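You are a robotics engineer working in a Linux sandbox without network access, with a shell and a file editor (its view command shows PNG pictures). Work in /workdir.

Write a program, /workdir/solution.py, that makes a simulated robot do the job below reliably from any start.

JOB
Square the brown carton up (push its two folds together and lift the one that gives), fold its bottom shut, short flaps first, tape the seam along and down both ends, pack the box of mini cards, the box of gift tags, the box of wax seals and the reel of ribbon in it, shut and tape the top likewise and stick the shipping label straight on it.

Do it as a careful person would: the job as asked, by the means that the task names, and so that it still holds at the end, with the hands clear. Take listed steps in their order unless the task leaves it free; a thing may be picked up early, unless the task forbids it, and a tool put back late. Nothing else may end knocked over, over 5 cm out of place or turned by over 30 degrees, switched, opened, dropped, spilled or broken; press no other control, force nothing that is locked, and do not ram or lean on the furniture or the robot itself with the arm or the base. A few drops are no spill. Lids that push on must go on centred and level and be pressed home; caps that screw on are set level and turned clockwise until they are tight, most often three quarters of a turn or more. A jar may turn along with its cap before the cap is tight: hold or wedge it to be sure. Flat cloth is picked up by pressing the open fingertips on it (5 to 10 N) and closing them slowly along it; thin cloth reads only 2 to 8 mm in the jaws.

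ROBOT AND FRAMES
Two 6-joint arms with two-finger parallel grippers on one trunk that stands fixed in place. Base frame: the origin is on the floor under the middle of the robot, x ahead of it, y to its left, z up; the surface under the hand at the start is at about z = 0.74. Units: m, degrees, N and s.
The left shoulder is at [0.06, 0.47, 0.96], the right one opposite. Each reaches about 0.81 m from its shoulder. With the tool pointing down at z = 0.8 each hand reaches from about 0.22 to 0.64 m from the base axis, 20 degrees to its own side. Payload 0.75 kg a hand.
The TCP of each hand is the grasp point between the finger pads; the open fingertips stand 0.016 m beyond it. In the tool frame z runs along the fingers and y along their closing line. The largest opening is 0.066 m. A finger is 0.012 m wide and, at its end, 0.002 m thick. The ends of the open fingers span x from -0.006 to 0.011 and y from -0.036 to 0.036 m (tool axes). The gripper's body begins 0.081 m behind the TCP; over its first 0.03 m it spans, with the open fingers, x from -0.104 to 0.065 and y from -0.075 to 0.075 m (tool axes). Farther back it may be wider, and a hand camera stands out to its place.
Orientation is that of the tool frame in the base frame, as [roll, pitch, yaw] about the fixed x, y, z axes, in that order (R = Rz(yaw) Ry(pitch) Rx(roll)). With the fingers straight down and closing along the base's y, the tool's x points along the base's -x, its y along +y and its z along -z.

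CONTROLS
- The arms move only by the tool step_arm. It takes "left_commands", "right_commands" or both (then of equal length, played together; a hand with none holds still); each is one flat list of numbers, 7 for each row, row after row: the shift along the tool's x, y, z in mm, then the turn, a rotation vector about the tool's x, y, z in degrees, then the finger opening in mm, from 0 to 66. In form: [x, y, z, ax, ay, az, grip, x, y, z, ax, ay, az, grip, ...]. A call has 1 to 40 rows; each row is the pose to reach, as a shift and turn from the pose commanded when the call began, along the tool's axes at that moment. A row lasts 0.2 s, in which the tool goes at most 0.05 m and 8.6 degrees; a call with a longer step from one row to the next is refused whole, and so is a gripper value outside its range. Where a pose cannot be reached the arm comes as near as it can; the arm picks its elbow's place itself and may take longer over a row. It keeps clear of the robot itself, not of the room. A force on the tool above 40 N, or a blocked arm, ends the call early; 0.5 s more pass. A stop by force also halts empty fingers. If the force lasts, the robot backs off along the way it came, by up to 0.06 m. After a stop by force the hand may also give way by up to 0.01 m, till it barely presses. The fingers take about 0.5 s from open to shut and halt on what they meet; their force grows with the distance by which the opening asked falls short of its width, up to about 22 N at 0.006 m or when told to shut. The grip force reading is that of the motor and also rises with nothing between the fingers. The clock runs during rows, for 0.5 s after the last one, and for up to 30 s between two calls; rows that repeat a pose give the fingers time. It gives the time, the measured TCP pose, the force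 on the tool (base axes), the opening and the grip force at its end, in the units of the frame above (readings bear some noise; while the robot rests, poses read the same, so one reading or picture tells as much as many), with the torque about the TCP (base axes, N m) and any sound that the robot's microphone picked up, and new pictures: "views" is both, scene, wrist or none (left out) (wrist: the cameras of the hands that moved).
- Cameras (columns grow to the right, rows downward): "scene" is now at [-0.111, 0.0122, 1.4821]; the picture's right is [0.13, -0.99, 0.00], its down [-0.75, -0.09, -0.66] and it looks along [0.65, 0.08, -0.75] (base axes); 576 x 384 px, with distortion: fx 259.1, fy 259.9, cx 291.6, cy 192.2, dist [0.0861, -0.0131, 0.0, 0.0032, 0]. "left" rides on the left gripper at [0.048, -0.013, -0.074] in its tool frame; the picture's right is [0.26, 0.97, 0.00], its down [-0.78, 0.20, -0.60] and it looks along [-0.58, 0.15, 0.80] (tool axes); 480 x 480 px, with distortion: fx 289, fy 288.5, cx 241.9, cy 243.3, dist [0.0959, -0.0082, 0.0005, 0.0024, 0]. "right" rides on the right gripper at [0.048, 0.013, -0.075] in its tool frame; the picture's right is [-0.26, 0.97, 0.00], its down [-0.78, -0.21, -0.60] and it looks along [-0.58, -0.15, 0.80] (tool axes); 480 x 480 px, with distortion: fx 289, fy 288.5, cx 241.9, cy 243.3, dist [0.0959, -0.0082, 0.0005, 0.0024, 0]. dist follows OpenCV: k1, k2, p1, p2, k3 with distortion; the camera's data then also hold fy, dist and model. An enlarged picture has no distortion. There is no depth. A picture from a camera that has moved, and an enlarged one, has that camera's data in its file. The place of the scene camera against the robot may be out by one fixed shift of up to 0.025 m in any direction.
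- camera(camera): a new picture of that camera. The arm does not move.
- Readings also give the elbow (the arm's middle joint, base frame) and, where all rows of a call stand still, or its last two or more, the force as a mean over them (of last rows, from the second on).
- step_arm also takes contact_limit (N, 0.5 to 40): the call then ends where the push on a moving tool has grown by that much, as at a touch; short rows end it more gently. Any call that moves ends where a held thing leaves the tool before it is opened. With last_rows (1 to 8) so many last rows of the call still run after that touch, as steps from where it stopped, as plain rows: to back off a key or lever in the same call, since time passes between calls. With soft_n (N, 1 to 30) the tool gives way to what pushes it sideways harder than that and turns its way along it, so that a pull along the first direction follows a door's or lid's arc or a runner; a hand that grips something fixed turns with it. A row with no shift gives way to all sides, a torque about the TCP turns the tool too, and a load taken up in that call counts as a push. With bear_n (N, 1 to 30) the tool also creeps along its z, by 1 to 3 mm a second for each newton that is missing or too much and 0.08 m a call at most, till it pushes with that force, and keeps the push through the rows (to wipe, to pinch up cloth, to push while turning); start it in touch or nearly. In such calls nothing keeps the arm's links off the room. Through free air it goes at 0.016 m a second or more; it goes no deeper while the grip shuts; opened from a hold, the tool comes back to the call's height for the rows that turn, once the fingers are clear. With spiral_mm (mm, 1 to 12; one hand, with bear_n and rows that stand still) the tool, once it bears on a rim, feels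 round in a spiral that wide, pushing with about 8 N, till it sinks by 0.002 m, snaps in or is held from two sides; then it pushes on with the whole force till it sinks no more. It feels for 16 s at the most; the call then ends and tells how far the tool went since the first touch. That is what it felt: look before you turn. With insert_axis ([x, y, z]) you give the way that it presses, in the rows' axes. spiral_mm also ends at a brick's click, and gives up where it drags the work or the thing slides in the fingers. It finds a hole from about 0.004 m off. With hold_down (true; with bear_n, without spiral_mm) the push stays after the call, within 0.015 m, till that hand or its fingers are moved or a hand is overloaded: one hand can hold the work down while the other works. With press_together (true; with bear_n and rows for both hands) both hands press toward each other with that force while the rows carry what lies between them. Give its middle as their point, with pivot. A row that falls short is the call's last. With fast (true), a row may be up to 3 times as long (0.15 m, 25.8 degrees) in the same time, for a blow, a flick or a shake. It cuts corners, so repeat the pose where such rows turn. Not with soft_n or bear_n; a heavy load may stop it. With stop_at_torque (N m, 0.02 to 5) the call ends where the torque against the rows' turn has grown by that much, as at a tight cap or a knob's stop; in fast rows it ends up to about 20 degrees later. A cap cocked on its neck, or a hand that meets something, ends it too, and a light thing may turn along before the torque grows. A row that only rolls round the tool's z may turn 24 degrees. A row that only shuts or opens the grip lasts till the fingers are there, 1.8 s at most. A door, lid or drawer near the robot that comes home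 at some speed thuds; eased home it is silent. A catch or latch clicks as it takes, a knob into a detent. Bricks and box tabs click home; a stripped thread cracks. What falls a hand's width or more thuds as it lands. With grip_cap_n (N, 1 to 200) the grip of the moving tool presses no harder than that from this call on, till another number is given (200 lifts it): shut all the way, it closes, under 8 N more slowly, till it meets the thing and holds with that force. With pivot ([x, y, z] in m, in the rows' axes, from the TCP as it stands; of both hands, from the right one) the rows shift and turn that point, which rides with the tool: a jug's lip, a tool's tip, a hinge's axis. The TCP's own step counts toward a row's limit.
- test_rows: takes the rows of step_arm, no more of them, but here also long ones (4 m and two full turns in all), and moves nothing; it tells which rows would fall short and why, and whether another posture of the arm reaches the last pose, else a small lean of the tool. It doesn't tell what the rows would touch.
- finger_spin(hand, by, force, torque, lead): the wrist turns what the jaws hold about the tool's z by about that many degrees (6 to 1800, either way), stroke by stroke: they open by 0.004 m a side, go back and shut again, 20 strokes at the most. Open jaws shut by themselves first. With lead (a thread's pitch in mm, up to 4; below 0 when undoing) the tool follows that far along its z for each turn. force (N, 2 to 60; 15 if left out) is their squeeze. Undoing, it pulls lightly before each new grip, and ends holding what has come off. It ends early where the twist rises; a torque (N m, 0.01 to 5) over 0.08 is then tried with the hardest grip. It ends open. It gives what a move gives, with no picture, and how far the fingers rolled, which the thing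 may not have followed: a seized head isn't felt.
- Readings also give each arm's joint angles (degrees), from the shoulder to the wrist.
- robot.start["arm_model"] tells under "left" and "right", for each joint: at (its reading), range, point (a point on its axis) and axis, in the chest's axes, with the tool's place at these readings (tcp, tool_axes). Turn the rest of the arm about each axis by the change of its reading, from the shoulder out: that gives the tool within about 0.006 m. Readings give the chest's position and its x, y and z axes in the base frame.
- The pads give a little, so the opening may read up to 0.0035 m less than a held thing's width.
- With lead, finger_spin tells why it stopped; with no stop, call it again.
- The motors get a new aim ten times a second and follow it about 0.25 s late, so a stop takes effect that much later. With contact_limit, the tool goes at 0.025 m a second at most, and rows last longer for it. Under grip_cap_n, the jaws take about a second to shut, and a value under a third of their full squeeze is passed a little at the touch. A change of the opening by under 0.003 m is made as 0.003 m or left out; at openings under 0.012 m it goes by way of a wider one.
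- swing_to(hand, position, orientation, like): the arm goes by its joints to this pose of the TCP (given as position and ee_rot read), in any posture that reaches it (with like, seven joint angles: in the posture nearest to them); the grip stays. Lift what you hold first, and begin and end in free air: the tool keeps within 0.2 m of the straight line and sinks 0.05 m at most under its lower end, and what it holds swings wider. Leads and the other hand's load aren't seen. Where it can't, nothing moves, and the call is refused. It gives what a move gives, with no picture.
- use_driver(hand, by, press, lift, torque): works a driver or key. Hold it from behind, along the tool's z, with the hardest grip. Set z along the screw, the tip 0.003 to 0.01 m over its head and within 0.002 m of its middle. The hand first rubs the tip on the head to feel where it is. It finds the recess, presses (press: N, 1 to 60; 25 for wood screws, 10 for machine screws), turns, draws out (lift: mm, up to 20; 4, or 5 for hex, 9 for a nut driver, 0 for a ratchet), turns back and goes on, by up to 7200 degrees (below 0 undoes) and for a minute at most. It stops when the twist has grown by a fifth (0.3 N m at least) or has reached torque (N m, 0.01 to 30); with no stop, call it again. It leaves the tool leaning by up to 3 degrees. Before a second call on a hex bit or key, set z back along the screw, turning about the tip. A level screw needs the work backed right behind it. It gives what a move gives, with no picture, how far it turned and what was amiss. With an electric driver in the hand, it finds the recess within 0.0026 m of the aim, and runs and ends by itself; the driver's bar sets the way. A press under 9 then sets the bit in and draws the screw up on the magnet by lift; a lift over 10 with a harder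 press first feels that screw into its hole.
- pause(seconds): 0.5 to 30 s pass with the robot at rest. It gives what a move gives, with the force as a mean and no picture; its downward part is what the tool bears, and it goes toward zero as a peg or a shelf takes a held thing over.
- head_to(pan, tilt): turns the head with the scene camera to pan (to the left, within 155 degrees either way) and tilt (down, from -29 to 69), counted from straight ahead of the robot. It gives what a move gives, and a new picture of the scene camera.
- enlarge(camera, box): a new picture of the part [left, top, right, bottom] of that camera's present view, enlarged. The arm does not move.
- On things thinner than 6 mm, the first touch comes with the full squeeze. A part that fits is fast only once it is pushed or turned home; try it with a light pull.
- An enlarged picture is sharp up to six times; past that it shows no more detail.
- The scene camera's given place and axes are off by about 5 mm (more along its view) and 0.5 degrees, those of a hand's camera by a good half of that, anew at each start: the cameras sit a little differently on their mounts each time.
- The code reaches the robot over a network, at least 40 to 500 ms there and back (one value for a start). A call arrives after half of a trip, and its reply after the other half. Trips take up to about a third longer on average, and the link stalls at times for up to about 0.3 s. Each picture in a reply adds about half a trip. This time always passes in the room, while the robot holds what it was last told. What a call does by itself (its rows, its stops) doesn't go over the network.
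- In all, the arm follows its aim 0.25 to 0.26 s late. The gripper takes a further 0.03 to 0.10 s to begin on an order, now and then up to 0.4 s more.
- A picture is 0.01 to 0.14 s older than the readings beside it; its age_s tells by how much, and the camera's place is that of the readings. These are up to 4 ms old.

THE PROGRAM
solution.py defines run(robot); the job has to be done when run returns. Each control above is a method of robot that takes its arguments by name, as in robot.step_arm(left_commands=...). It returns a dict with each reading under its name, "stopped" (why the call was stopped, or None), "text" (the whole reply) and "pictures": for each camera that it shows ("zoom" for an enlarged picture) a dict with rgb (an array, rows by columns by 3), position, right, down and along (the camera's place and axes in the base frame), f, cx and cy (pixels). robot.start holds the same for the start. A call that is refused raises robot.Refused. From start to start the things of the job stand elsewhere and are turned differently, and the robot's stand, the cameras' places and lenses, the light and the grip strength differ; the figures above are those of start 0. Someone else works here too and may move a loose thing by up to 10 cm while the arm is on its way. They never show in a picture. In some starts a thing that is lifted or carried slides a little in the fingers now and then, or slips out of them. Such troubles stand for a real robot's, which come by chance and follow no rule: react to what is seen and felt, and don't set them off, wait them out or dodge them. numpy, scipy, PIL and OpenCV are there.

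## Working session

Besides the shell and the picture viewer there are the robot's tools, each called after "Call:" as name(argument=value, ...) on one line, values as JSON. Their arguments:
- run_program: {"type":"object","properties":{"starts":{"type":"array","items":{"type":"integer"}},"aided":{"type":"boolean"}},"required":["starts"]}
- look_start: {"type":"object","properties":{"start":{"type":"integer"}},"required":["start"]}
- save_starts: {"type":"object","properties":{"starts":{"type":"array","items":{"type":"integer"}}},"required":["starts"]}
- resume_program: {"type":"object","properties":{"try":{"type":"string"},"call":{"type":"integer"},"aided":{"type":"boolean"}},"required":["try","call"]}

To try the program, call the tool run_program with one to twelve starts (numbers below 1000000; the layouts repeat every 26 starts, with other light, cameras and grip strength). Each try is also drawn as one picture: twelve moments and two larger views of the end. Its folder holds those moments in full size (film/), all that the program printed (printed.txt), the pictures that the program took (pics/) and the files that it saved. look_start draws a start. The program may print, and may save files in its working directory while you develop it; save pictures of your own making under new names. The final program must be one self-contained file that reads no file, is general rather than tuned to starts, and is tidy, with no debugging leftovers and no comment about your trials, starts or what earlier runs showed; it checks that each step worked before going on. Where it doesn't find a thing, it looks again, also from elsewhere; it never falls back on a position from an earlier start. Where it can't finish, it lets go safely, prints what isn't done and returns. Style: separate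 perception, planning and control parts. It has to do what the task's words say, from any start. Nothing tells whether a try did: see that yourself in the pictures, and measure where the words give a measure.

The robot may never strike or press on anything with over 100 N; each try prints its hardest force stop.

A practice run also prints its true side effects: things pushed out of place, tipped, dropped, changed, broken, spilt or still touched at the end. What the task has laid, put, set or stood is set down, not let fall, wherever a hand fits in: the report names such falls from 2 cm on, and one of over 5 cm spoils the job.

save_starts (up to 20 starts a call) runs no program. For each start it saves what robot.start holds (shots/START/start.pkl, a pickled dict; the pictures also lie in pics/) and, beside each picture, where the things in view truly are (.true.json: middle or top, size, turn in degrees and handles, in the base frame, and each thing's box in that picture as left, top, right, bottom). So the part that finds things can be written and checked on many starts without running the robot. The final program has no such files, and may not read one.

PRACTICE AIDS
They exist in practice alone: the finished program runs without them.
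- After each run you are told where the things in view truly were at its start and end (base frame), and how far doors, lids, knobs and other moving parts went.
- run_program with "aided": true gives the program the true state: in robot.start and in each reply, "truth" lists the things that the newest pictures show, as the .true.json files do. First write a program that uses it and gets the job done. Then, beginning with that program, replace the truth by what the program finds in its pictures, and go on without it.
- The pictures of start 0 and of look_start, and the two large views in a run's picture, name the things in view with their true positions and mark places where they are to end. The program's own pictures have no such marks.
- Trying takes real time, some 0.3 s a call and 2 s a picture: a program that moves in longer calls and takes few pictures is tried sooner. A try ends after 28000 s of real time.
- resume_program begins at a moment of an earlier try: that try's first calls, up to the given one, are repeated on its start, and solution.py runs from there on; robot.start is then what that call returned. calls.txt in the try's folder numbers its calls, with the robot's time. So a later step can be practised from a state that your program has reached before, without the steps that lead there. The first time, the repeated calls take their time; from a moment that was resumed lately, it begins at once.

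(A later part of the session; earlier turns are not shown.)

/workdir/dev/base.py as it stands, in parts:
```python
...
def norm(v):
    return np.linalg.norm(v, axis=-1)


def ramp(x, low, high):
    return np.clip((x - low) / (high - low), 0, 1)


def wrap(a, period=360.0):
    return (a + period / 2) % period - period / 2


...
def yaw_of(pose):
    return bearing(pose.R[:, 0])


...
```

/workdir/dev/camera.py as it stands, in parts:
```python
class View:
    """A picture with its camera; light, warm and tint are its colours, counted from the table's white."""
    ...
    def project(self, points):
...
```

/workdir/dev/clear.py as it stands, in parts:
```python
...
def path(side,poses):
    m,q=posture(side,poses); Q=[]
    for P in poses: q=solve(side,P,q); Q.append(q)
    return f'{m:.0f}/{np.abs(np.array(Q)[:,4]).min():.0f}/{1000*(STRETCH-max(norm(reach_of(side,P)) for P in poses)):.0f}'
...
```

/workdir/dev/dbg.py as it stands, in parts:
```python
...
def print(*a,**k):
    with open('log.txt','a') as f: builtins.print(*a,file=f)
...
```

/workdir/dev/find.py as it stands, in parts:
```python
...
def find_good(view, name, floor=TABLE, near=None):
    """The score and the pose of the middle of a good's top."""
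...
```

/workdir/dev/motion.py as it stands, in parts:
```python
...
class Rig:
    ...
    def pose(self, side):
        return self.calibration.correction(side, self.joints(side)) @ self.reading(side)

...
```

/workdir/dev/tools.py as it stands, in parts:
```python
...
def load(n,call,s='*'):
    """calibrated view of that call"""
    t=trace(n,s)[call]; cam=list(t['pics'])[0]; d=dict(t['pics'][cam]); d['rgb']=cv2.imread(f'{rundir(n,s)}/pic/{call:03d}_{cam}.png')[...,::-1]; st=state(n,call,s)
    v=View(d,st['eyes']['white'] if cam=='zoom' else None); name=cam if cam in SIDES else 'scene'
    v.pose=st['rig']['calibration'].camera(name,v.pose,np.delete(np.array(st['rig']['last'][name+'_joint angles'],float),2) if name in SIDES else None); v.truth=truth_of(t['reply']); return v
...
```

View /tmp/m.png

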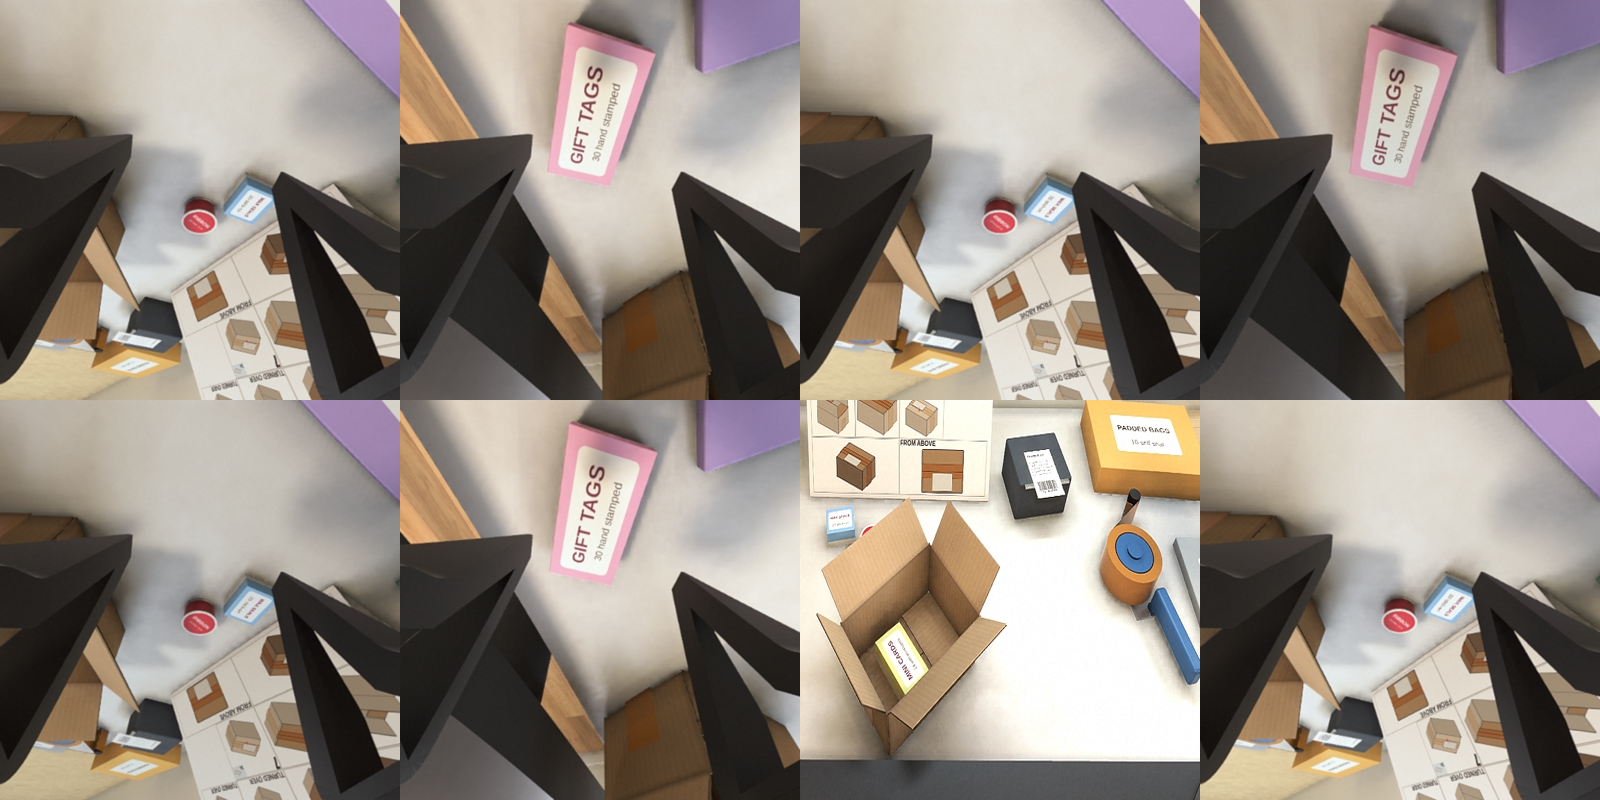

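```bash
cd /workdir && cat dev/eyes.py | grep -v "#D$"; sed -n 1,36p dev/camera.py; sed -n 1,75p dev/find.py; cat runs/102_start104/pics/490_left.json; ls runs/102_start104/pics/49*
```

```text
class Eyes:
    """Takes pictures and puts the calibration on them."""

    def __init__(self, rig):
        self.rig, self.white, self.frame = rig, None, None

    def placed(self, name, view):
        view.pose = self.rig.calibration.camera(name, view.pose, self.rig.joints(name) if name in SIDES else None)
        return view

    def scene(self):
        view = View(self.rig.call('head_to', pan=0, tilt=48)['pictures']['scene'])
        self.white, self.frame = view.white, view
        return self.placed('scene', view)

    def close_up(self, point, radius):
        """An enlarged view from the scene camera of what lies within radius of a point."""
        (u, v), half = self.frame.project(point), max(radius * self.frame.scale(point), 32)
        height, width = self.frame.light.shape
        box = [int(max(u - 1.5 * half, 0)), int(max(v - half, 0)), int(min(u + 1.5 * half, width)), int(min(v + half, height))]
        return self.placed('scene', View(self.rig.call('enlarge', camera='scene', box=box)['pictures']['zoom'], self.white))

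    def hand(self, side):
        return self.placed(side, View(self.rig.call('camera', camera=side)['pictures'][side]))


class View:
    """A picture with its camera; light, warm and tint are its colours, counted from the table's white."""

    def __init__(self, picture, white=None):
        self.rgb = np.asarray(picture['rgb'])
        axes = np.column_stack([picture['right'], picture['down'], picture['along']])
        self.pose = Pose(picture['position'], Rotation.from_matrix(axes).as_matrix())
        self.K = np.array([[picture['f'], 0, picture['cx']], [0, picture.get('fy', picture['f']), picture['cy']], [0, 0, 1]])
        self.dist = np.array(picture.get('dist', np.zeros(5)), float)
        r, g, b = cv2.split(np.log(cv2.GaussianBlur(self.rgb.astype(np.float32), (0, 0), 0.7) + 3))
        self.colours = np.dstack([(r + g + b) / 3, r - b, g - (r + b) / 2])
        self.white = self.table_white() if white is None else white
        self.colours -= self.white
        self.light, self.warm, self.tint = cv2.split(self.colours)

    def table_white(self):
        grid = np.stack(np.meshgrid(np.linspace(0.28, 0.7, 40), np.linspace(-0.45, 0.45, 60), [TABLE]), -1)
        seen = self.sample(self.colours, self.project(grid.reshape(-1, 3)))
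        seen = seen[np.isfinite(seen[:, 0])]
        return np.median(seen[seen[:, 0] >= np.percentile(seen[:, 0], 60)], 0) if len(seen) > 20 else np.float32([5.3, 0, 0])

    @staticmethod
    def sample(image, pixels):
        px = np.asarray(pixels, np.float32)
        where = (px[..., 1].ravel(), px[..., 0].ravel())
        planes = [map_coordinates(p, where, order=1, cval=np.nan) for p in np.moveaxis(np.atleast_3d(image), 2, 0)]
        return np.stack(planes, -1).reshape(px.shape[:-1] + image.shape[2:])

    def project(self, points):
        P = self.pose.inv() @ np.asarray(points, float)
        depth = np.maximum(P[..., 2], 1e-4)
        x, y = P[..., 0] / depth, P[..., 1] / depth
        k1, k2, p1, p2, k3 = self.dist
        r2 = np.minimum(x * x + y * y, 4.0)
        gain = 1 + r2 * (k1 + r2 * (k2 + r2 * k3))
        u = x * gain + 2 * p1 * x * y + p2 * (r2 + 2 * x * x)
GOODS = {  # size, inset of the top's coloured border, hue, least colour strength
    'box of mini cards': (vec(0.095, 0.056, 0.034), 0.0078, 27, 0.16),
    'box of gift tags': (vec(0.085, 0.046, 0.028), 0.0065, -54, 0.12),
    'box of wax seals': (vec(0.060, 0.050, 0.030), 0.0060, 178, 0.16),
    'reel of ribbon': (vec(0.054, 0.054, 0.028), 0.0035, -36, 0.55)}
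REEL = 'reel of ribbon'
ROLL, HANDLE, ROLLER = vec(0.036, 0.0075, 0), vec(-0.089, -0.019, 0), vec(0.1415, -0.0505, 0)
GUN_HEIGHT, FEEDER_TOP = TABLE + 0.029, TABLE + 0.075


def ground_map(view, z, step, middle=(0.52, 0.0), half=(0.34, 0.66)):
    """The view as a map of the plane at height z: its points and their colours."""
    xs, ys = (m + np.arange(-h, h, step) for m, h in zip(middle, half))
    grid = np.stack(np.meshgrid(xs, ys, [z], indexing='ij'), -1)[:, :, 0]
    return grid, view.sample(view.colours, view.project(grid))


def bare_table(view):
    """A function that tells how far points lie inside the bare part of the table's top."""
    grid, colours = ground_map(view, TABLE, 0.004)
    _, labels, stats, _ = cv2.connectedComponentsWithStats(np.uint8(table_like(colours) > 0.3), connectivity=4)
    inside = 0.004 * cv2.distanceTransform(np.uint8(labels == 1 + stats[1:, cv2.CC_STAT_AREA].argmax()), cv2.DIST_L2, 3)
    return lambda points: map_coordinates(inside, ((points - grid[0, 0])[:, :2] / 0.004).T, order=1)


def oblong(length, width):
    return lambda x, y: np.maximum(np.abs(x) - length / 2, np.abs(y) - width / 2)


def disc(radius):
    return lambda x, y: np.hypot(x, y) - radius


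def best_match(grid, likeness, shape, ring, turns):
    """Where on a map a shape stands out most from the ring round it: the score and the pose."""
    step = grid[1, 0, 0] - grid[0, 0, 0]
    n = int(np.hypot(1 - shape(1.0, 0.0) + ring, 1 - shape(0.0, 1.0) + ring) / step) + 1
    x, y = np.mgrid[-n:n + 1, -n:n + 1] * step
    found = []
    for turn in turns:
        out = shape(x * cos(turn) + y * sin(turn), y * cos(turn) - x * sin(turn))
        inside = ramp(out, step / 2, -step / 2)
        around = (1 - inside) * ramp(out, ring + step / 2, ring - step / 2)
        inside = inside * (out > -1.5 * ring)
        score = cv2.filter2D(likeness.astype(np.float32), -1, inside / inside.sum() - around / around.sum(),
                             borderType=cv2.BORDER_REPLICATE)
        at = np.unravel_index(score.argmax(), score.shape)
        found.append((score[at], level(*grid[at], turn)))
    return max(found, key=lambda f: f[0])


def find_shape(view, z, likeness, shape, ring, turns, near=None):
    """A coarse search of the table, or of the place near, and a fine one."""
    area = {} if near is None else dict(middle=near[:2], half=(0.17, 0.17))
    grid, colours = ground_map(view, z, 0.002, **area)
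    _, pose = best_match(grid, likeness(colours), shape, ring, turns)
    grid, colours = ground_map(view, z, 0.0007, pose.p[:2], (0.075, 0.075))
    return best_match(grid, likeness(colours), shape, ring, yaw_of(pose) + np.arange(-4, 4.1, 1.0) if len(turns) > 1 else turns)


def find_good(view, name, floor=TABLE, near=None):
    """The score and the pose of the middle of a good's top."""
    size, border, hue, strength = GOODS[name]
    if name == REEL:
        return find_shape(view, floor + size[2], lambda c: hue_like(c, hue, strength), disc(size[0] / 2 - border), border, [0], near)
    return find_shape(view, floor + size[2], lambda c: -hue_like(c, hue, strength), oblong(*(size[:2] - 2 * border)), border,
                      np.arange(-90, 90, 6.0), near)


def find_label(view, near=None):
    """The score and the pose of the white label on its dark feeder, with x pointing from its free end to the other."""
    return max((find_shape(view, FEEDER_TOP, lambda c: ramp(np.nan_to_num(c[..., 0], nan=grey), grey - 0.15, grey + 0.15),
                           oblong(0.1, 0.06), 0.016 if near is None else 0.004, np.arange(-50, 51, 5.0), near)
                for grey in (-0.4, -0.7, -1.0)), key=lambda f: f[0])

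{"position": [0.3094, 0.3757, 0.9105], "right": [0.9757, -0.2173, -0.0273], "down": [-0.1519, -0.7614, 0.6303], "along": [-0.1578, -0.6109, -0.7758], "f": 289.0, "cx": 241.9, "cy": 243.3, "fy": 288.5, "dist": [0.0959, -0.0082, 0.0005, 0.0024, 0], "model": "radial", "age_s": 0.046}runs/102_start104/pics/490_left.json
runs/102_start104/pics/490_left.png
runs/102_start104/pics/493_zoom.json
runs/102_start104/pics/493_zoom.png
runs/102_start104/pics/494_scene.json
runs/102_start104/pics/494_scene.png
runs/102_start104/pics/495_zoom.json
runs/102_start104/pics/495_zoom.png
runs/102_start104/pics/496_zoom.json
runs/102_start104/pics/496_zoom.png
runs/102_start104/pics/499_left.json
runs/102_start104/pics/499_left.png
```

```bash
cd /workdir && sed -n 46,70p dev/camera.py; cat > /tmp/off.py <<'E'
import sys,json; sys.path.insert(0,'/workdir')
import numpy as np
from PIL import Image
import importlib, solution as S
def pic(path):
    d=json.load(open(path+'.json')); d['rgb']=np.array(Image.open(path+'.png').convert('RGB')); return d
E
cat > /tmp/t1.py <<'E'
exec(open('/tmp/off.py').read())
d='/workdir/runs/102_start104/pics/'
sc=S.View(pic(d+'494_scene')); z=S.View(pic(d+'495_zoom'),sc.white)
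s,top=S.find_good(z,'box of gift tags'); print(s,top.p,S.yaw_of(top))
for n in ('463_left','490_left','505_left','521_left'):
    v=S.View(pic(d+n)); s,t=S.find_good(v,'box of gift tags',near=top.p); print(n,v.white,s,t.p,S.yaw_of(t))
    for px in ((215,200),(290,75),(215,60),(270,160)): print(v.colours[px[1],px[0]].round(2), np.degrees(np.arctan2(v.tint,v.warm))[px[1],px[0]].round(),end=' | ')
    print()
E
python3 /tmp/t1.py
```

```text
    def scale(self, points):
        """Pixels to the metre at these points."""
        return self.K[0, 0] / np.maximum((np.asarray(points) - self.pose.p) @ self.pose.R[:, 2], 0.02)


def card_like(colours):
    """How much each colour looks like brown card or the tape on it, from 0 to 1."""
    light, warm, tint = np.moveaxis(np.nan_to_num(colours), -1, 0)
    return ramp(warm, 0.12, 0.40) * ramp(np.abs(tint - 0.03), 0.16, 0.10) * ramp(light, -2.0, -1.6)


def table_like(colours):
    light, warm, tint = np.moveaxis(np.nan_to_num(colours, nan=-2), -1, 0)
    return ramp(np.abs(warm), 0.25, 0.12) * ramp(np.abs(tint), 0.12, 0.06) * ramp(light, -0.7, -0.4)


def hue_like(colours, hue, strength):
    """How much each colour is of this hue (degrees; red-brown 0, green 90, blue 180) and at least about this strong."""
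    light, warm, tint = np.moveaxis(np.nan_to_num(colours), -1, 0)
    off = np.abs(wrap(np.degrees(np.arctan2(1.155 * tint, warm)) - hue))
    return ramp(np.hypot(warm, 1.155 * tint), 0.5 * strength, 1.5 * strength) * ramp(off, 24, 14) * ramp(light, -2.2, -1.8)


0.86227375 [0.2906 0.3326 0.768 ] 61.0
463_left [5.228084   0.06650107 0.01261361] 0.4338541 [0.2925 0.3285 0.768 ] 64.0
[0.12 0.07 0.03] 28.0 | [0.14 0.04 0.02] 20.0 | [0.04 0.35 0.2 ] 30.0 | [ 0.14 -0.01  0.01] 136.0 | 
490_left [4.970737   0.15538076 0.01533603] 0.20605437 [0.2879 0.3245 0.768 ] 61.0
[ 0.54 -0.15  0.  ] 178.0 | [ 0.27  0.08 -0.24] -71.0 | [ 0.42  0.01 -0.01] -43.0 | [ 0.37  0.03 -0.21] -82.0 | 
505_left [4.846936   0.15291539 0.01486871] 0.21655267 [0.2878 0.3245 0.768 ] 59.99999999999999
[ 0.55 -0.15 -0.  ] -179.0 | [ 0.28  0.09 -0.24] -70.0 | [ 0.22  0.14 -0.21] -57.0 | [ 0.36  0.04 -0.22] -80.0 | 
521_left [4.95033    0.16300876 0.01499961] 0.1757341 [0.2879 0.3252 0.768 ] 59.99999999999999
[ 0.57 -0.17  0.  ] 179.0 | [ 0.31  0.07 -0.24] -73.0 | [ 0.43  0.03 -0.05] -65.0 | [ 0.39  0.03 -0.22] -82.0 | 
```

```bash
cd /workdir && cat > /tmp/t2.py <<'E'
exec(open('/tmp/off.py').read())
import glob,re
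from multiprocessing import Pool
def wide(colours,hue,strength,a,b):
    light, warm, tint = np.moveaxis(np.nan_to_num(colours), -1, 0)
    off = np.abs(S.wrap(np.degrees(np.arctan2(1.155 * tint, warm)) - hue))
    return S.ramp(np.hypot(warm, 1.155 * tint), 0.5 * strength, 1.5 * strength) * S.ramp(off, a, b) * S.ramp(light, -2.2, -1.8)
old=S.hue_like
def work(p):
    v=S.View(pic(p[:-4])); c=v.pose.p; a=v.pose.R[:,2]
    if not (0.88<c[2]<0.93) : return None
    near=c+a*(0.77-c[2])/a[2]
    out=[]
    for name in S.GOODS:
        S.hue_like=old
        s,t=S.find_good(v,name,near=near)
        S.hue_like=lambda c,h,st: wide(c,h,st,42,30)
        s2,t2=S.find_good(v,name,near=near)
        px=v.project(t2.p)
        out.append((name[7:11],round(float(s),2),round(float(s2),2),round(1000*np.linalg.norm(t.p-t2.p),1),px.round().astype(int).tolist()))
    return p[14:],v.white.round(2).tolist(),[o for o in out if 150<o[4][0]<330 and 30<o[4][1]<230]
fs=[f for f in sorted(glob.glob('/workdir/runs/102_*/pics/*_left.png')+glob.glob('/workdir/runs/102_*/pics/*_right.png')) if int(f.split('/')[-1][:3])>70 and not ('104' in f.split('/')[3] and int(f.split('/')[-1][:3])>520)]
with Pool(8) as P:
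    for r in P.imap(work,fs):
        if r and r[2]: print(r[0][9:].replace('/pics',''),np.round(r[1],2),[o[:4] for o in r[2]])
E
nproc; OMP_NUM_THREADS=1 python3 /tmp/t2.py
```

```text
2
104/101_left.png [5.37 0.01 0.01] [('mini', 0.86, 0.86, np.float64(0.0))]
104/123_left.png [5.38 0.01 0.01] [('mini', 0.85, 0.85, np.float64(0.6))]
104/463_left.png [5.23 0.07 0.01] [('mini', 0.73, 0.76, np.float64(0.0)), ('wax ', 0.0, 0.0, np.float64(0.7))]
104/490_left.png [4.97 0.16 0.02] [('gift', 0.21, 0.74, np.float64(0.7))]
104/505_left.png [4.85 0.15 0.01] [('gift', 0.22, 0.75, np.float64(0.7))]
105/150_left.png [ 5.19 -0.03 -0.01] [('mini', 0.8, 0.8, np.float64(0.0))]
105/177_left.png [ 5.23 -0.03 -0.01] [('gift', 0.12, 0.13, np.float64(14.8)), (' rib', 0.86, 0.86, np.float64(0.0))]
105/480_left.png [ 5.14  0.01 -0.01] [('mini', 0.91, 0.91, np.float64(0.0)), ('gift', 0.21, 0.21, np.float64(6.0))]
105/508_left.png [ 5.15  0.02 -0.01] [('gift', 0.85, 0.85, np.float64(0.0)), (' rib', 0.02, 0.03, np.float64(196.5))]
105/536_left.png [ 5.17 -0.01 -0.01] [('gift', 0.08, 0.09, np.float64(1.7)), ('wax ', 0.79, 0.79, np.float64(0.0))]
105/558_left.png [ 5.21 -0.01 -0.01] [('mini', 0.01, 0.33, np.float64(4.2)), ('gift', 0.11, 0.13, np.float64(74.5)), (' rib', 0.9, 0.9, np.float64(0.0))]
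106/087_left.png [ 5.38  0.11 -0.01] [('mini', 0.86, 0.87, np.float64(0.7))]
106/478_left.png [ 5.31  0.18 -0.01] [('mini', 0.88, 0.9, np.float64(0.0))]
106/499_left.png [ 5.38  0.1  -0.02] [('gift', 0.63, 0.68, np.float64(2.7))]
106/522_left.png [ 5.43  0.15 -0.01] [('mini', 0.06, 0.08, np.float64(1.0)), ('wax ', 0.83, 0.83, np.float64(0.0))]
106/544_left.png [ 5.28  0.16 -0.02] [('gift', 0.12, 0.14, np.float64(3.0)), (' rib', 0.68, 0.68, np.float64(0.7))]
107/085_left.png [5.28 0.01 0.01] [('gift', 0.73, 0.89, np.float64(0.0))]
107/111_left.png [5.22 0.06 0.01] [('gift', 0.24, 0.13, np.float64(66.0)), (' rib', 0.88, 0.88, np.float64(0.0))]
107/437_right.png [5.2  0.11 0.02] [('mini', 0.76, 0.91, np.float64(0.7)), ('gift', 0.05, 0.06, np.float64(71.3))]
107/460_left.png [5.13 0.15 0.02] [('gift', 0.86, 0.9, np.float64(0.0))]
107/483_left.png [5.04 0.07 0.01] [('gift', 0.02, 0.05, np.float64(107.4)), ('wax ', 0.85, 0.85, np.float64(0.0)), (' rib', 0.0, 0.0, np.float64(0.0))]
107/506_left.png [5.12 0.09 0.01] [('gift', 0.25, 0.26, np.float64(2.8)), (' rib', 0.9, 0.9, np.float64(0.0))]
108/087_left.png [ 5.19 -0.   -0.  ] [('wax ', 0.84, 0.84, np.float64(0.0))]
108/115_left.png [ 5.01 -0.    0.  ] [('mini', 0.87, 0.88, np.float64(0.0)), ('gift', 0.17, 0.17, np.float64(0.0))]
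108/420_left.png [4.65 0.11 0.01] [('mini', 0.83, 0.85, np.float64(0.7))]
108/448_left.png [ 5.27 -0.07 -0.  ] [('gift', 0.8, 0.82, np.float64(0.7))]
108/475_left.png [5.06 0.01 0.  ] [('wax ', 0.83, 0.83, np.float64(0.0))]
109/084_left.png [5.31 0.07 0.  ] [('gift', 0.6, 0.78, np.float64(0.0))]
109/110_left.png [5.3  0.07 0.  ] [('mini', 0.9, 0.9, np.float64(0.0))]
109/410_left.png [5.1  0.15 0.01] [('mini', 0.9, 0.91, np.float64(0.0))]
109/433_left.png [ 5.17  0.09 -0.  ] [('gift', 0.67, 0.8, np.float64(1.3)), (' rib', 0.01, 0.01, np.float64(35.0))]
109/455_left.png [ 5.19  0.07 -0.01] [('wax ', 0.89, 0.89, np.float64(0.0))]
109/477_left.png [ 5.27  0.1  -0.01] [('gift', 0.11, 0.12, np.float64(7.2)), (' rib', 0.6, 0.6, np.float64(0.0))]
110/088_left.png [ 5.45 -0.13  0.02] [('wax ', 0.81, 0.81, np.float64(0.0))]
110/115_left.png [ 5.39 -0.08  0.02] [('gift', 0.11, 0.14, np.float64(53.9)), (' rib', 0.66, 0.66, np.float64(0.0))]
110/157_left.png [ 5.51 -0.07  0.02] [('gift', 0.76, 0.77, np.float64(0.0))]
110/487_left.png [ 5.52 -0.07  0.03] [('mini', 0.84, 0.84, np.float64(0.0)), ('gift', 0.17, 0.17, np.float64(0.0)), ('wax ', 0.0, 0.0, np.float64(0.0))]
110/508_left.png [ 5.43 -0.08  0.02] [('gift', 0.75, 0.76, np.float64(0.0))]
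110/528_left.png [ 5.43 -0.09  0.02] [('wax ', 0.81, 0.81, np.float64(0.0))]
110/548_left.png [ 5.44 -0.07  0.02] [('gift', 0.14, 0.24, np.float64(70.8)), (' rib', 0.55, 0.55, np.float64(0.0))]
111/086_left.png [5.28 0.13 0.  ] [('gift', 0.83, 0.85, np.float64(0.0)), (' rib', 0.02, 0.04, np.float64(59.0))]
111/114_left.png [5.34 0.13 0.  ] [('gift', 0.11, 0.12, np.float64(59.6)), (' rib', 0.9, 0.9, np.float64(0.0))]
111/421_left.png [5.13 0.14 0.  ] [('mini', 0.92, 0.91, np.float64(0.0))]
111/443_left.png [5.18 0.13 0.  ] [('gift', 0.79, 0.86, np.float64(0.0))]
111/465_left.png [5.11 0.17 0.  ] [('gift', 0.07, 0.09, np.float64(2.3)), ('wax ', 0.85, 0.85, np.float64(0.0))]
111/488_left.png [5.16 0.2  0.01] [('gift', 0.12, 0.16, np.float64(0.8)), (' rib', 0.77, 0.77, np.float64(0.0))]
112/086_left.png [ 5.37 -0.    0.01] [('gift', 0.87, 0.86, np.float64(1.0)), (' rib', 0.02, 0.03, np.float64(187.9))]
112/112_left.png [5.25 0.04 0.01] [('mini', 0.89, 0.89, np.float64(0.0)), ('gift', 0.15, 0.15, np.float64(0.0))]
112/401_left.png [5.19 0.03 0.01] [('mini', 0.94, 0.94, np.float64(0.0))]
112/423_left.png [5.16 0.05 0.01] [('gift', 0.84, 0.89, np.float64(0.0)), (' rib', 0.01, 0.03, np.float64(16.2))]
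112/444_left.png [5.09 0.07 0.02] [('wax ', 0.84, 0.84, np.float64(0.0))]
112/467_left.png [5.29 0.04 0.  ] [('gift', 0.09, 0.15, np.float64(4.5)), (' rib', 0.67, 0.67, np.float64(0.0))]
113/083_left.png [ 5.34  0.03 -0.02] [('mini', 0.91, 0.91, np.float64(0.0)), ('gift', 0.14, 0.14, np.float64(0.0))]
113/404_left.png [ 5.17  0.06 -0.02] [('mini', 0.94, 0.94, np.float64(0.0))]
113/426_left.png [ 5.27  0.05 -0.02] [('gift', 0.9, 0.89, np.float64(0.0)), (' rib', 0.01, 0.02, np.float64(23.9))]
113/451_left.png [ 5.24  0.04 -0.02] [('wax ', 0.83, 0.83, np.float64(0.0))]
114/405_left.png [ 5.26 -0.04  0.02] [('mini', 0.93, 0.93, np.float64(0.0))]
114/427_left.png [ 5.4  -0.09  0.02] [('gift', 0.91, 0.9, np.float64(0.0))]
114/449_left.png [ 5.48 -0.12  0.03] [('mini', 0.01, 0.14, np.float64(341.4)), ('wax ', 0.81, 0.81, np.float64(0.0))]
114/471_left.png [ 5.36 -0.09  0.01] [('gift', 0.11, 0.12, np.float64(73.8)), (' rib', 0.85, 0.85, np.float64(0.0))]
115/086_left.png [5.3  0.03 0.01] [(' rib', 0.8, 0.8, np.float64(0.0))]
115/114_left.png [5.34 0.   0.02] [('mini', 0.8, 0.81, np.float64(0.0)), (' rib', 0.02, 0.02, np.float64(184.2))]
115/428_left.png [5.16 0.05 0.02] [('mini', 0.78, 0.8, np.float64(0.7))]
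115/456_left.png [ 5.41 -0.01  0.02] [('gift', 0.76, 0.75, np.float64(0.0))]
115/478_left.png [5.19 0.04 0.02] [('gift', 0.08, 0.08, np.float64(1.8)), ('wax ', 0.78, 0.78, np.float64(0.0))]
115/501_left.png [5.23 0.04 0.01] [('gift', 0.12, 0.14, np.float64(0.7)), (' rib', 0.89, 0.89, np.float64(0.0))]
```

View /workdir/runs/102_start105/film.png

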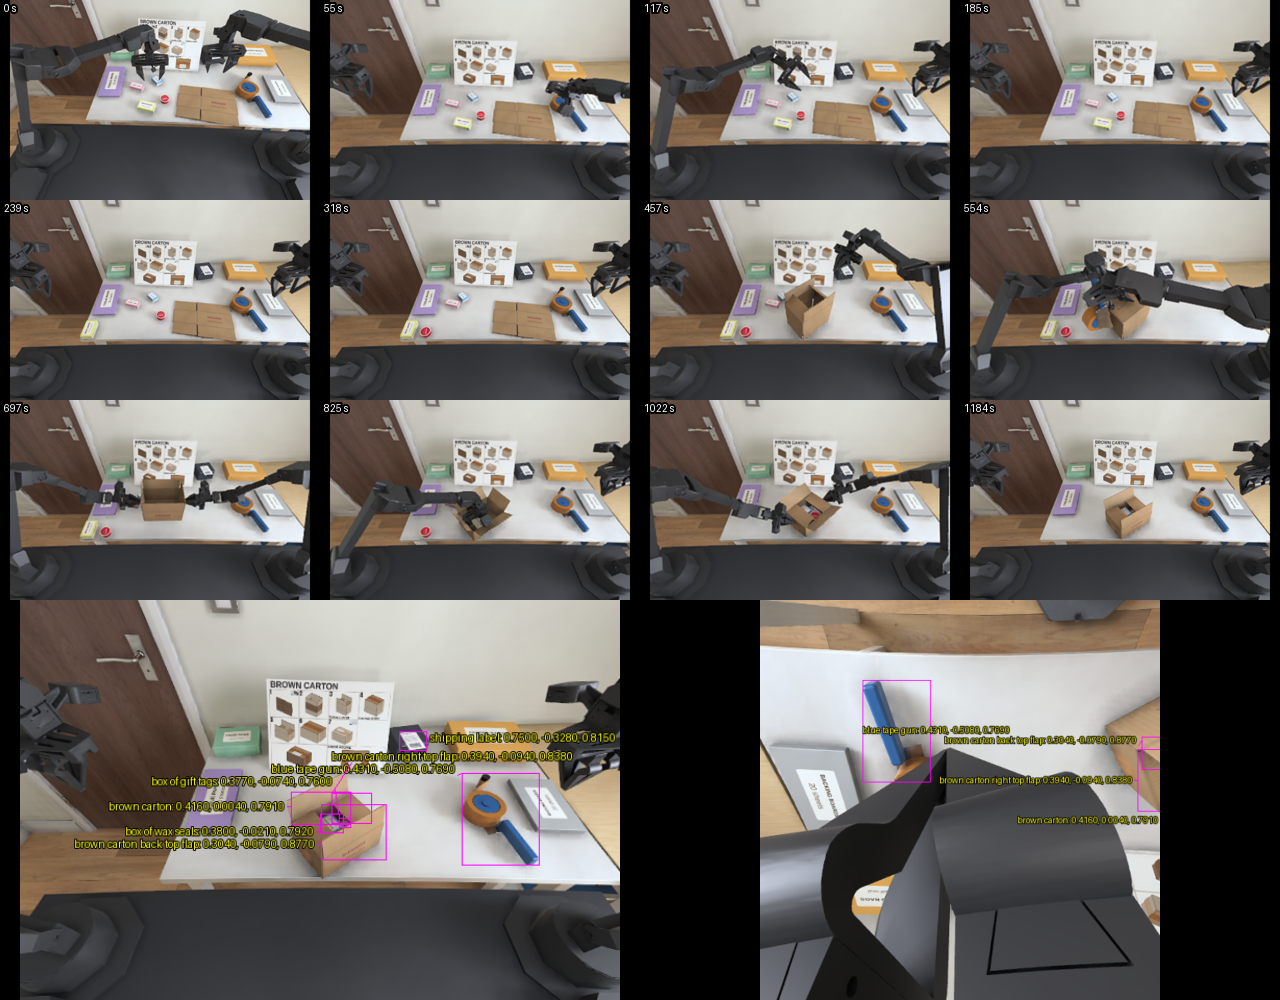

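```bash
cd /workdir && grep -n "^class \|    def " dev/job.py | sed -n 18,70p; awk '/^class Placing/,/^class Taping/' dev/job.py | grep -v "#D$"
```

```text
169:    def sweep(self, angles):
176:    def raise_walls(self):
185:    def bend_creases(self):
207:    def square(self):
229:    def stand_up(self):
253:    def run(self):
257:class Placing(Skill):
260:    def carry(self, plan):
281:    def centre(self, site, leeway):
292:class Folding(Placing):
293:    def push_short_flaps(self):
310:    def crease(self, side):
326:    def fold_long_flaps(self):
351:    def run(self):
357:class Taping(Folding):
358:    def __init__(self, world):
362:    def pick_gun(self):
383:    def swing_gun(self):
397:    def put_gun(self):
415:    def roller_to(self, *places, **options):
421:    def roller_height(self, hand):
425:    def roll(self, along):
434:    def climb_edge(self, lag):
445:    def tape_near_end(self):
462:    def tape_along(self):
471:    def tape_far_end(self):
487:    def seal(self):
507:    def run(self):
515:class Turning(Placing):
516:    def turn_over(self):
527:    def spread_flaps(self, long, angle):
545:    def run(self):
551:class Packing(Handling, Placing):
552:    def pack(self, name):
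570:    def run(self):
577:class Labelling(Placing):
578:    def __init__(self, world):
582:    def dab(self, *places):
586:    def pinch(self, label, pitch):
603:    def fetch(self):
620:    def lay(self):
644:    def stick(self):
661:    def run(self):
class Placing(Skill):
    """Moves the standing carton."""

    def carry(self, plan):
        """Takes the carton between the shut fingertips of both hands, moves it and lets go."""
        if plan is None:
            raise Trouble('the carton is out of reach')
        rig = self.rig
        come, ways, leave = ({s: plan[s][part] for s in SIDES} for part in range(3))
        for s in SIDES:
            rig.swing(s, *come[s], *ways[s])
            rig.go({s: come[s][1:]}, grip=0)
        rig.settle(*SIDES)
        rig.go({s: ways[s][0] for s in SIDES}, speed=0.03)
        rig.go({s: ways[s][1:-1] for s in SIDES}, speed=0.07, spin=28)
        with contextlib.suppress(Stopped):
            rig.go({s: ways[s][-1] for s in SIDES}, speed=0.04)
        rig.go({s: leave[s][0] for s in SIDES}, speed=0.04, grip=12)
        rig.go({s: leave[s][1:] for s in SIDES})
        rig.park()

    def centre(self, site, leeway):
        """Brings the carton to a site, unless it has been seen near enough to it."""
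        world = self.world
        for _ in range(3):
            if norm(world.rim.p[:2] - site[:2]) < leeway and abs(yaw_of(world.rim) - site[2]) < 350 * leeway:
                return
            self.carry(moving_over(world.rim, world.flaps, site))
            world.rim, leeway = rim_of(site, world.upright), leeway + 0.003
            world.see_standing(spread=4)


class Folding(Placing):
    def push_short_flaps(self):
        """Pushes both short flaps in at once; they spring half of the way back."""
        rig, world = self.rig, self.world
        world.see_standing()
        self.centre(PACKING_SITE if world.upright else SITE, 0.035)
        rim, start = world.rim, min(world.flaps[1], world.flaps[3], 0)
        for s in SIDES:
            rig.swing(s, short_flap_pose(rim, s, start, 0.14, 0.06), *(short_flap_pose(rim, s, a) for a in (start, 45, 90)))
        rig.go({s: short_flap_pose(rim, s, start, gap=0.025) for s in SIDES}, grip=0)
        rig.settle(*SIDES)
        rig.go({s: [short_flap_pose(rim, s, a) for a in np.linspace(start, 88, 7)] for s in SIDES}, speed=0.05)
        rig.go({s: [short_flap_pose(rim, s, a) for a in (70, 40)] + [short_flap_pose(rim, s, 0, 0.13, 0.05)] for s in SIDES}, speed=0.1)
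        rig.park()
        world.see_standing((world.flaps[0], 48, world.flaps[2], 48), world.flaps)
        if min(world.flaps[1], world.flaps[3]) < 25:
            raise Trouble('the short flaps do not fold')

    def crease(self, side):
        """Folds a short flap against its wall between the jaws, so that it stays down."""
        rig, world, flap = self.rig, self.world, SHORT_FLAP[side]
        rig.swing(side, pliers_pose(world.rim, side, 0.1))
        rig.go({side: pliers_pose(world.rim, side, 0.06)}, grip=46)
        rig.settle(side)
        rig.go({side: pliers_pose(world.rim, side, -0.036)}, speed=0.05)
        for opening in (25, 15, 15, 46):
            rig.jaws(side, opening)
        rig.go({side: pliers_pose(world.rim, side, 0.1)}, speed=0.1)
        rig.park(side)
        world.see_standing(*(np.where(np.arange(4) == flap, angle, world.flaps) for angle in (92, 46)), favour=0.075)
        if world.flaps[flap] < 82:
            raise Trouble('a short flap does not stay down')

    def fold_long_flaps(self):
        """Pushes both long flaps down, and leaves the left hand holding them across the seam."""
        rig, world = self.rig, self.world
        rim = world.rim
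        ways = {s: long_flap_way(rim, s, min(world.flaps[LONG_FLAP[s]], 0)) for s in SIDES}
        for s in SIDES:
            rig.swing(s, *ways[s])
        rig.go({s: ways[s][1] for s in SIDES}, grip=0)
        rig.settle(*SIDES)
        rig.go({s: ways[s][2:] for s in SIDES}, speed=0.05)
        world.flaps = vec(45, 92, 45, 92)
        world.see_standing((85, 92, 85, 92), spread=8)
        if norm(world.rim.p - rim.p) > 0.005:
            rim = world.rim
            rig.go({s: [long_flap_pose(rim, s, *step) for step in LONG_FOLD[s][2:]] for s in SIDES}, speed=0.05)
        rig.go({'left': [long_flap_pose(rim, 'left', 0.045, 0.03), long_flap_pose(rim, 'left', 0.03, 0.065)]}, speed=0.1)
        rig.go({'left': hold_pose(rim, 0.045, 0.018, 0.052)}, grip=66)
        rig.settle('left')
        rig.go({'left': [hold_pose(rim, 0.045, *step) for step in ((0.012, 0.036), (0.002, 0.018), (-0.002, -0.028))]}, speed=0.05)
        rig.go({'right': [long_flap_pose(rim, 'right', 0.04, 0.025), long_flap_pose(rim, 'right', -0.06, 0.1)]}, speed=0.1)
        rig.park('right')
        world.see_standing(SHUT, spread=3)
        if min(world.flaps) < 82:
            raise Trouble('the long flaps do not shut')

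    def run(self):
        self.persist(self.push_short_flaps)
        for side in SIDES:
            self.persist(lambda: self.crease(side))


class Taping(Folding):
```

```bash
cd /workdir && sed -n 78,156p dev/plan.py; grep -n "CARD\b.*=\|LONG.*=\|FLAP" dev/base.py dev/shapes.py | head; sed -n 590,652p runs/102_start105/calls.txt | awk '{printf "%s:%s:%s ", $1,$2,$4}'; ls runs/102_start105/pics | grep png | awk -F_ '$1>560' | tr '\n' ' '
```

```text
def standing_up(start, site):
    """The carton's poses from lying to hanging upside down a little above the site."""
    end = Pose(vec(*site[:2], TABLE + DEEP / 2 + FLAP), rot(Z, site[2]) @ rot(X, 180))
    poses = []
    for t in np.linspace(0, 1, 11):
        pose = Pose(start.p + t * (end.p - start.p), rot(Z, t * wrap(site[2] - yaw_of(start))) @ start.R @ rot(X, -90 * t))
        pose.p[2] = TABLE + 0.073 * cos(90 * t) + 0.1205 * sin(90 * t) + 0.04 * min(1, 4 * t)
        poses.append(pose)
    return poses


def short_flap_pose(rim, side, angle, radius=0.052, gap=0.004):
    """A fingertip on the outside of a short flap; rim is the frame of the carton's upper rim, with x along the seam."""
    inward = -SIGN[side] * X
    point = -inward * LONG / 2 + (radius * cos(angle) + gap * sin(angle) - 0.009) * Z + (radius * sin(angle) - gap * cos(angle)) * inward
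    return rim @ tip_at(point, pointing(32, 90 + 90 * SIGN[side]))


def pliers_pose(rim, side, up):
    """The open jaws over a short wall and its flap."""
    along = SIGN[side] * (LONG / 2 - 0.008)
    options = [rim @ tip_at(vec(along, -0.012 * way, up - CARD), tool_axes(vec(0, -way * sin(3), -cos(3)), x=way * Y))
               for way in (1, -1)]
    return min(options, key=lambda pose: abs(solve(side, pose)[5]))


LONG_FOLD = {'left': ((0.014, 0.052), (0.034, 0.046), (0.044, 0.036), (0.048, 0.02), (0.048, 0.0)),
             'right': ((0.012, 0.052), (0.03, 0.046), (0.039, 0.034), (0.04, 0.016), (0.038, -0.002))}


def long_flap_pose(rim, side, inward, up):
    """A fingertip on the outside of a long flap, so far inward of and above its hinge."""
    return rim @ tip_at(vec(0, -SIGN[side] * (SHORT / 2 - inward), up), pointing(35, {'left': -65, 'right': 90}[side]))


def long_flap_way(rim, side, angle):
    """A fingertip's way from above to the outside of a long flap that leans by angle, and round with it until it lies flat."""
    arc = [(0.09, 0.02, angle), (0.056, 0.016, angle)] + [(0.054, 0.005, a) for a in np.linspace(angle, 0, 4)]
    steps = [(radius * sin(a) - gap * cos(a), radius * cos(a) + gap * sin(a)) for radius, gap, a in arc]
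    return [long_flap_pose(rim, side, *step) for step in [(steps[0][0] - 0.015, 0.14), *steps, *LONG_FOLD[side]]]


def gun_pose(rim, along, up, lean=3.0, across=0.0, turn=0.0, cant=0.0, bend=0.0):
    """The tape gun with its roller's axle at this place over the seam, and its handle leaning ahead.

    With bend it is turned further about its handle, which presses the roller ahead."""
    x = -(cos(lean) * Z + sin(lean) * X)
    R = rot(Z, turn) @ rot(X, cant) @ np.column_stack([x, np.cross(Y, x), Y])
    return rim @ Pose(vec(along, across, up + CARD) - R @ ROLLER, R) @ Pose(np.zeros(3)).turned(Z, -bend, HANDLE)


ON_SEAM = (3, -0.007, 0, -0.5)


def far_wall_view(rim):
    return camera_on('right', rim @ vec(LONG / 2 + CARD, 0, -0.04), pointing(58, yaw_of(rim) + 150), 0.2)


def hold_pose(rim, along, across, up, turn=-62):
    """The left fingertips on the shut long flaps."""
    return rim @ tip_at(vec(along, across, up + CARD + 0.005), pointing(33, turn))


PINCH = 0.01 * Z


def gun_lifted(gun, rise, pitch, held=vec(-0.076, HANDLE[1], -0.005)):
    """The hand on a point of the lying gun's handle, when that is raised about the gun's nose by so many degrees."""
    raised = Pose(np.zeros(3)).turned(Y, rise, vec(ROLLER[0], HANDLE[1], -0.025))
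    return gun @ Pose(raised @ held, pointing(pitch, 0)) @ Pose(-PINCH)


def gun_shown(pitch):
    """The hand that shows the hanging gun to the scene camera."""
    return Pose(vec(0.42, -0.32, 1.14), pointing(pitch, 55))


dev/shapes.py:1:LONG, SHORT, DEEP, FLAP, CARD = 0.2, 0.14, 0.1, 0.07, 0.003
dev/shapes.py:2:SHORT_FLAP, LONG_FLAP, SHUT = {'left': 3, 'right': 1}, {'left': 0, 'right': 2}, (90, 92, 90, 92)
590:1063.7:swing_to 591:1064.8:step_arm 592:1065.6:step_arm 593:1066.6:step_arm 594:1067.6:step_arm 595:1071.7:step_arm 596:1074.2:step_arm 597:1077.6:swing_to 598:1080.0:step_arm 599:1082.1:swing_to 600:1082.3:enlarge 601:1087.6:swing_to 602:1089.4:step_arm 603:1091.7:swing_to 604:1093.3:step_arm 605:1094.2:step_arm 606:1095.2:step_arm 607:1096.9:step_arm 608:1098.6:step_arm 609:1099.6:step_arm 610:1101.1:step_arm 611:1102.8:step_arm 612:1106.1:swing_to 613:1108.2:swing_to 614:1108.4:enlarge 615:1111.0:swing_to 616:1114.3:swing_to 617:1115.3:step_arm 618:1116.4:step_arm 619:1117.5:step_arm 620:1118.3:step_arm 621:1122.4:step_arm 622:1124.9:step_arm 623:1128.2:swing_to 624:1130.7:step_arm 625:1132.7:swing_to 626:1133.1:enlarge 627:1138.2:swing_to 628:1139.9:step_arm 629:1142.1:swing_to 630:1143.7:step_arm 631:1144.6:step_arm 632:1145.5:step_arm 633:1146.5:step_arm 634:1148.2:step_arm 635:1149.7:step_arm 636:1150.8:step_arm 637:1152.3:step_arm 638:1154.0:step_arm 639:1157.3:swing_to 640:1159.5:swing_to 641:1159.6:enlarge 642:1162.3:swing_to 643:1165.6:swing_to 644:1166.9:step_arm 645:1168.0:step_arm 646:1168.9:step_arm 647:1169.8:step_arm 648:1173.8:step_arm 649:1176.3:step_arm 650:1179.6:swing_to 651:1182.1:step_arm 652:1184.2:swing_to 572_zoom.png 582_zoom.png 596_zoom.png 609_zoom.png 610_zoom.png 626_zoom.png 637_zoom.png 650_zoom.png 664_zoom.png 676_zoom.png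 692_zoom.png 
```

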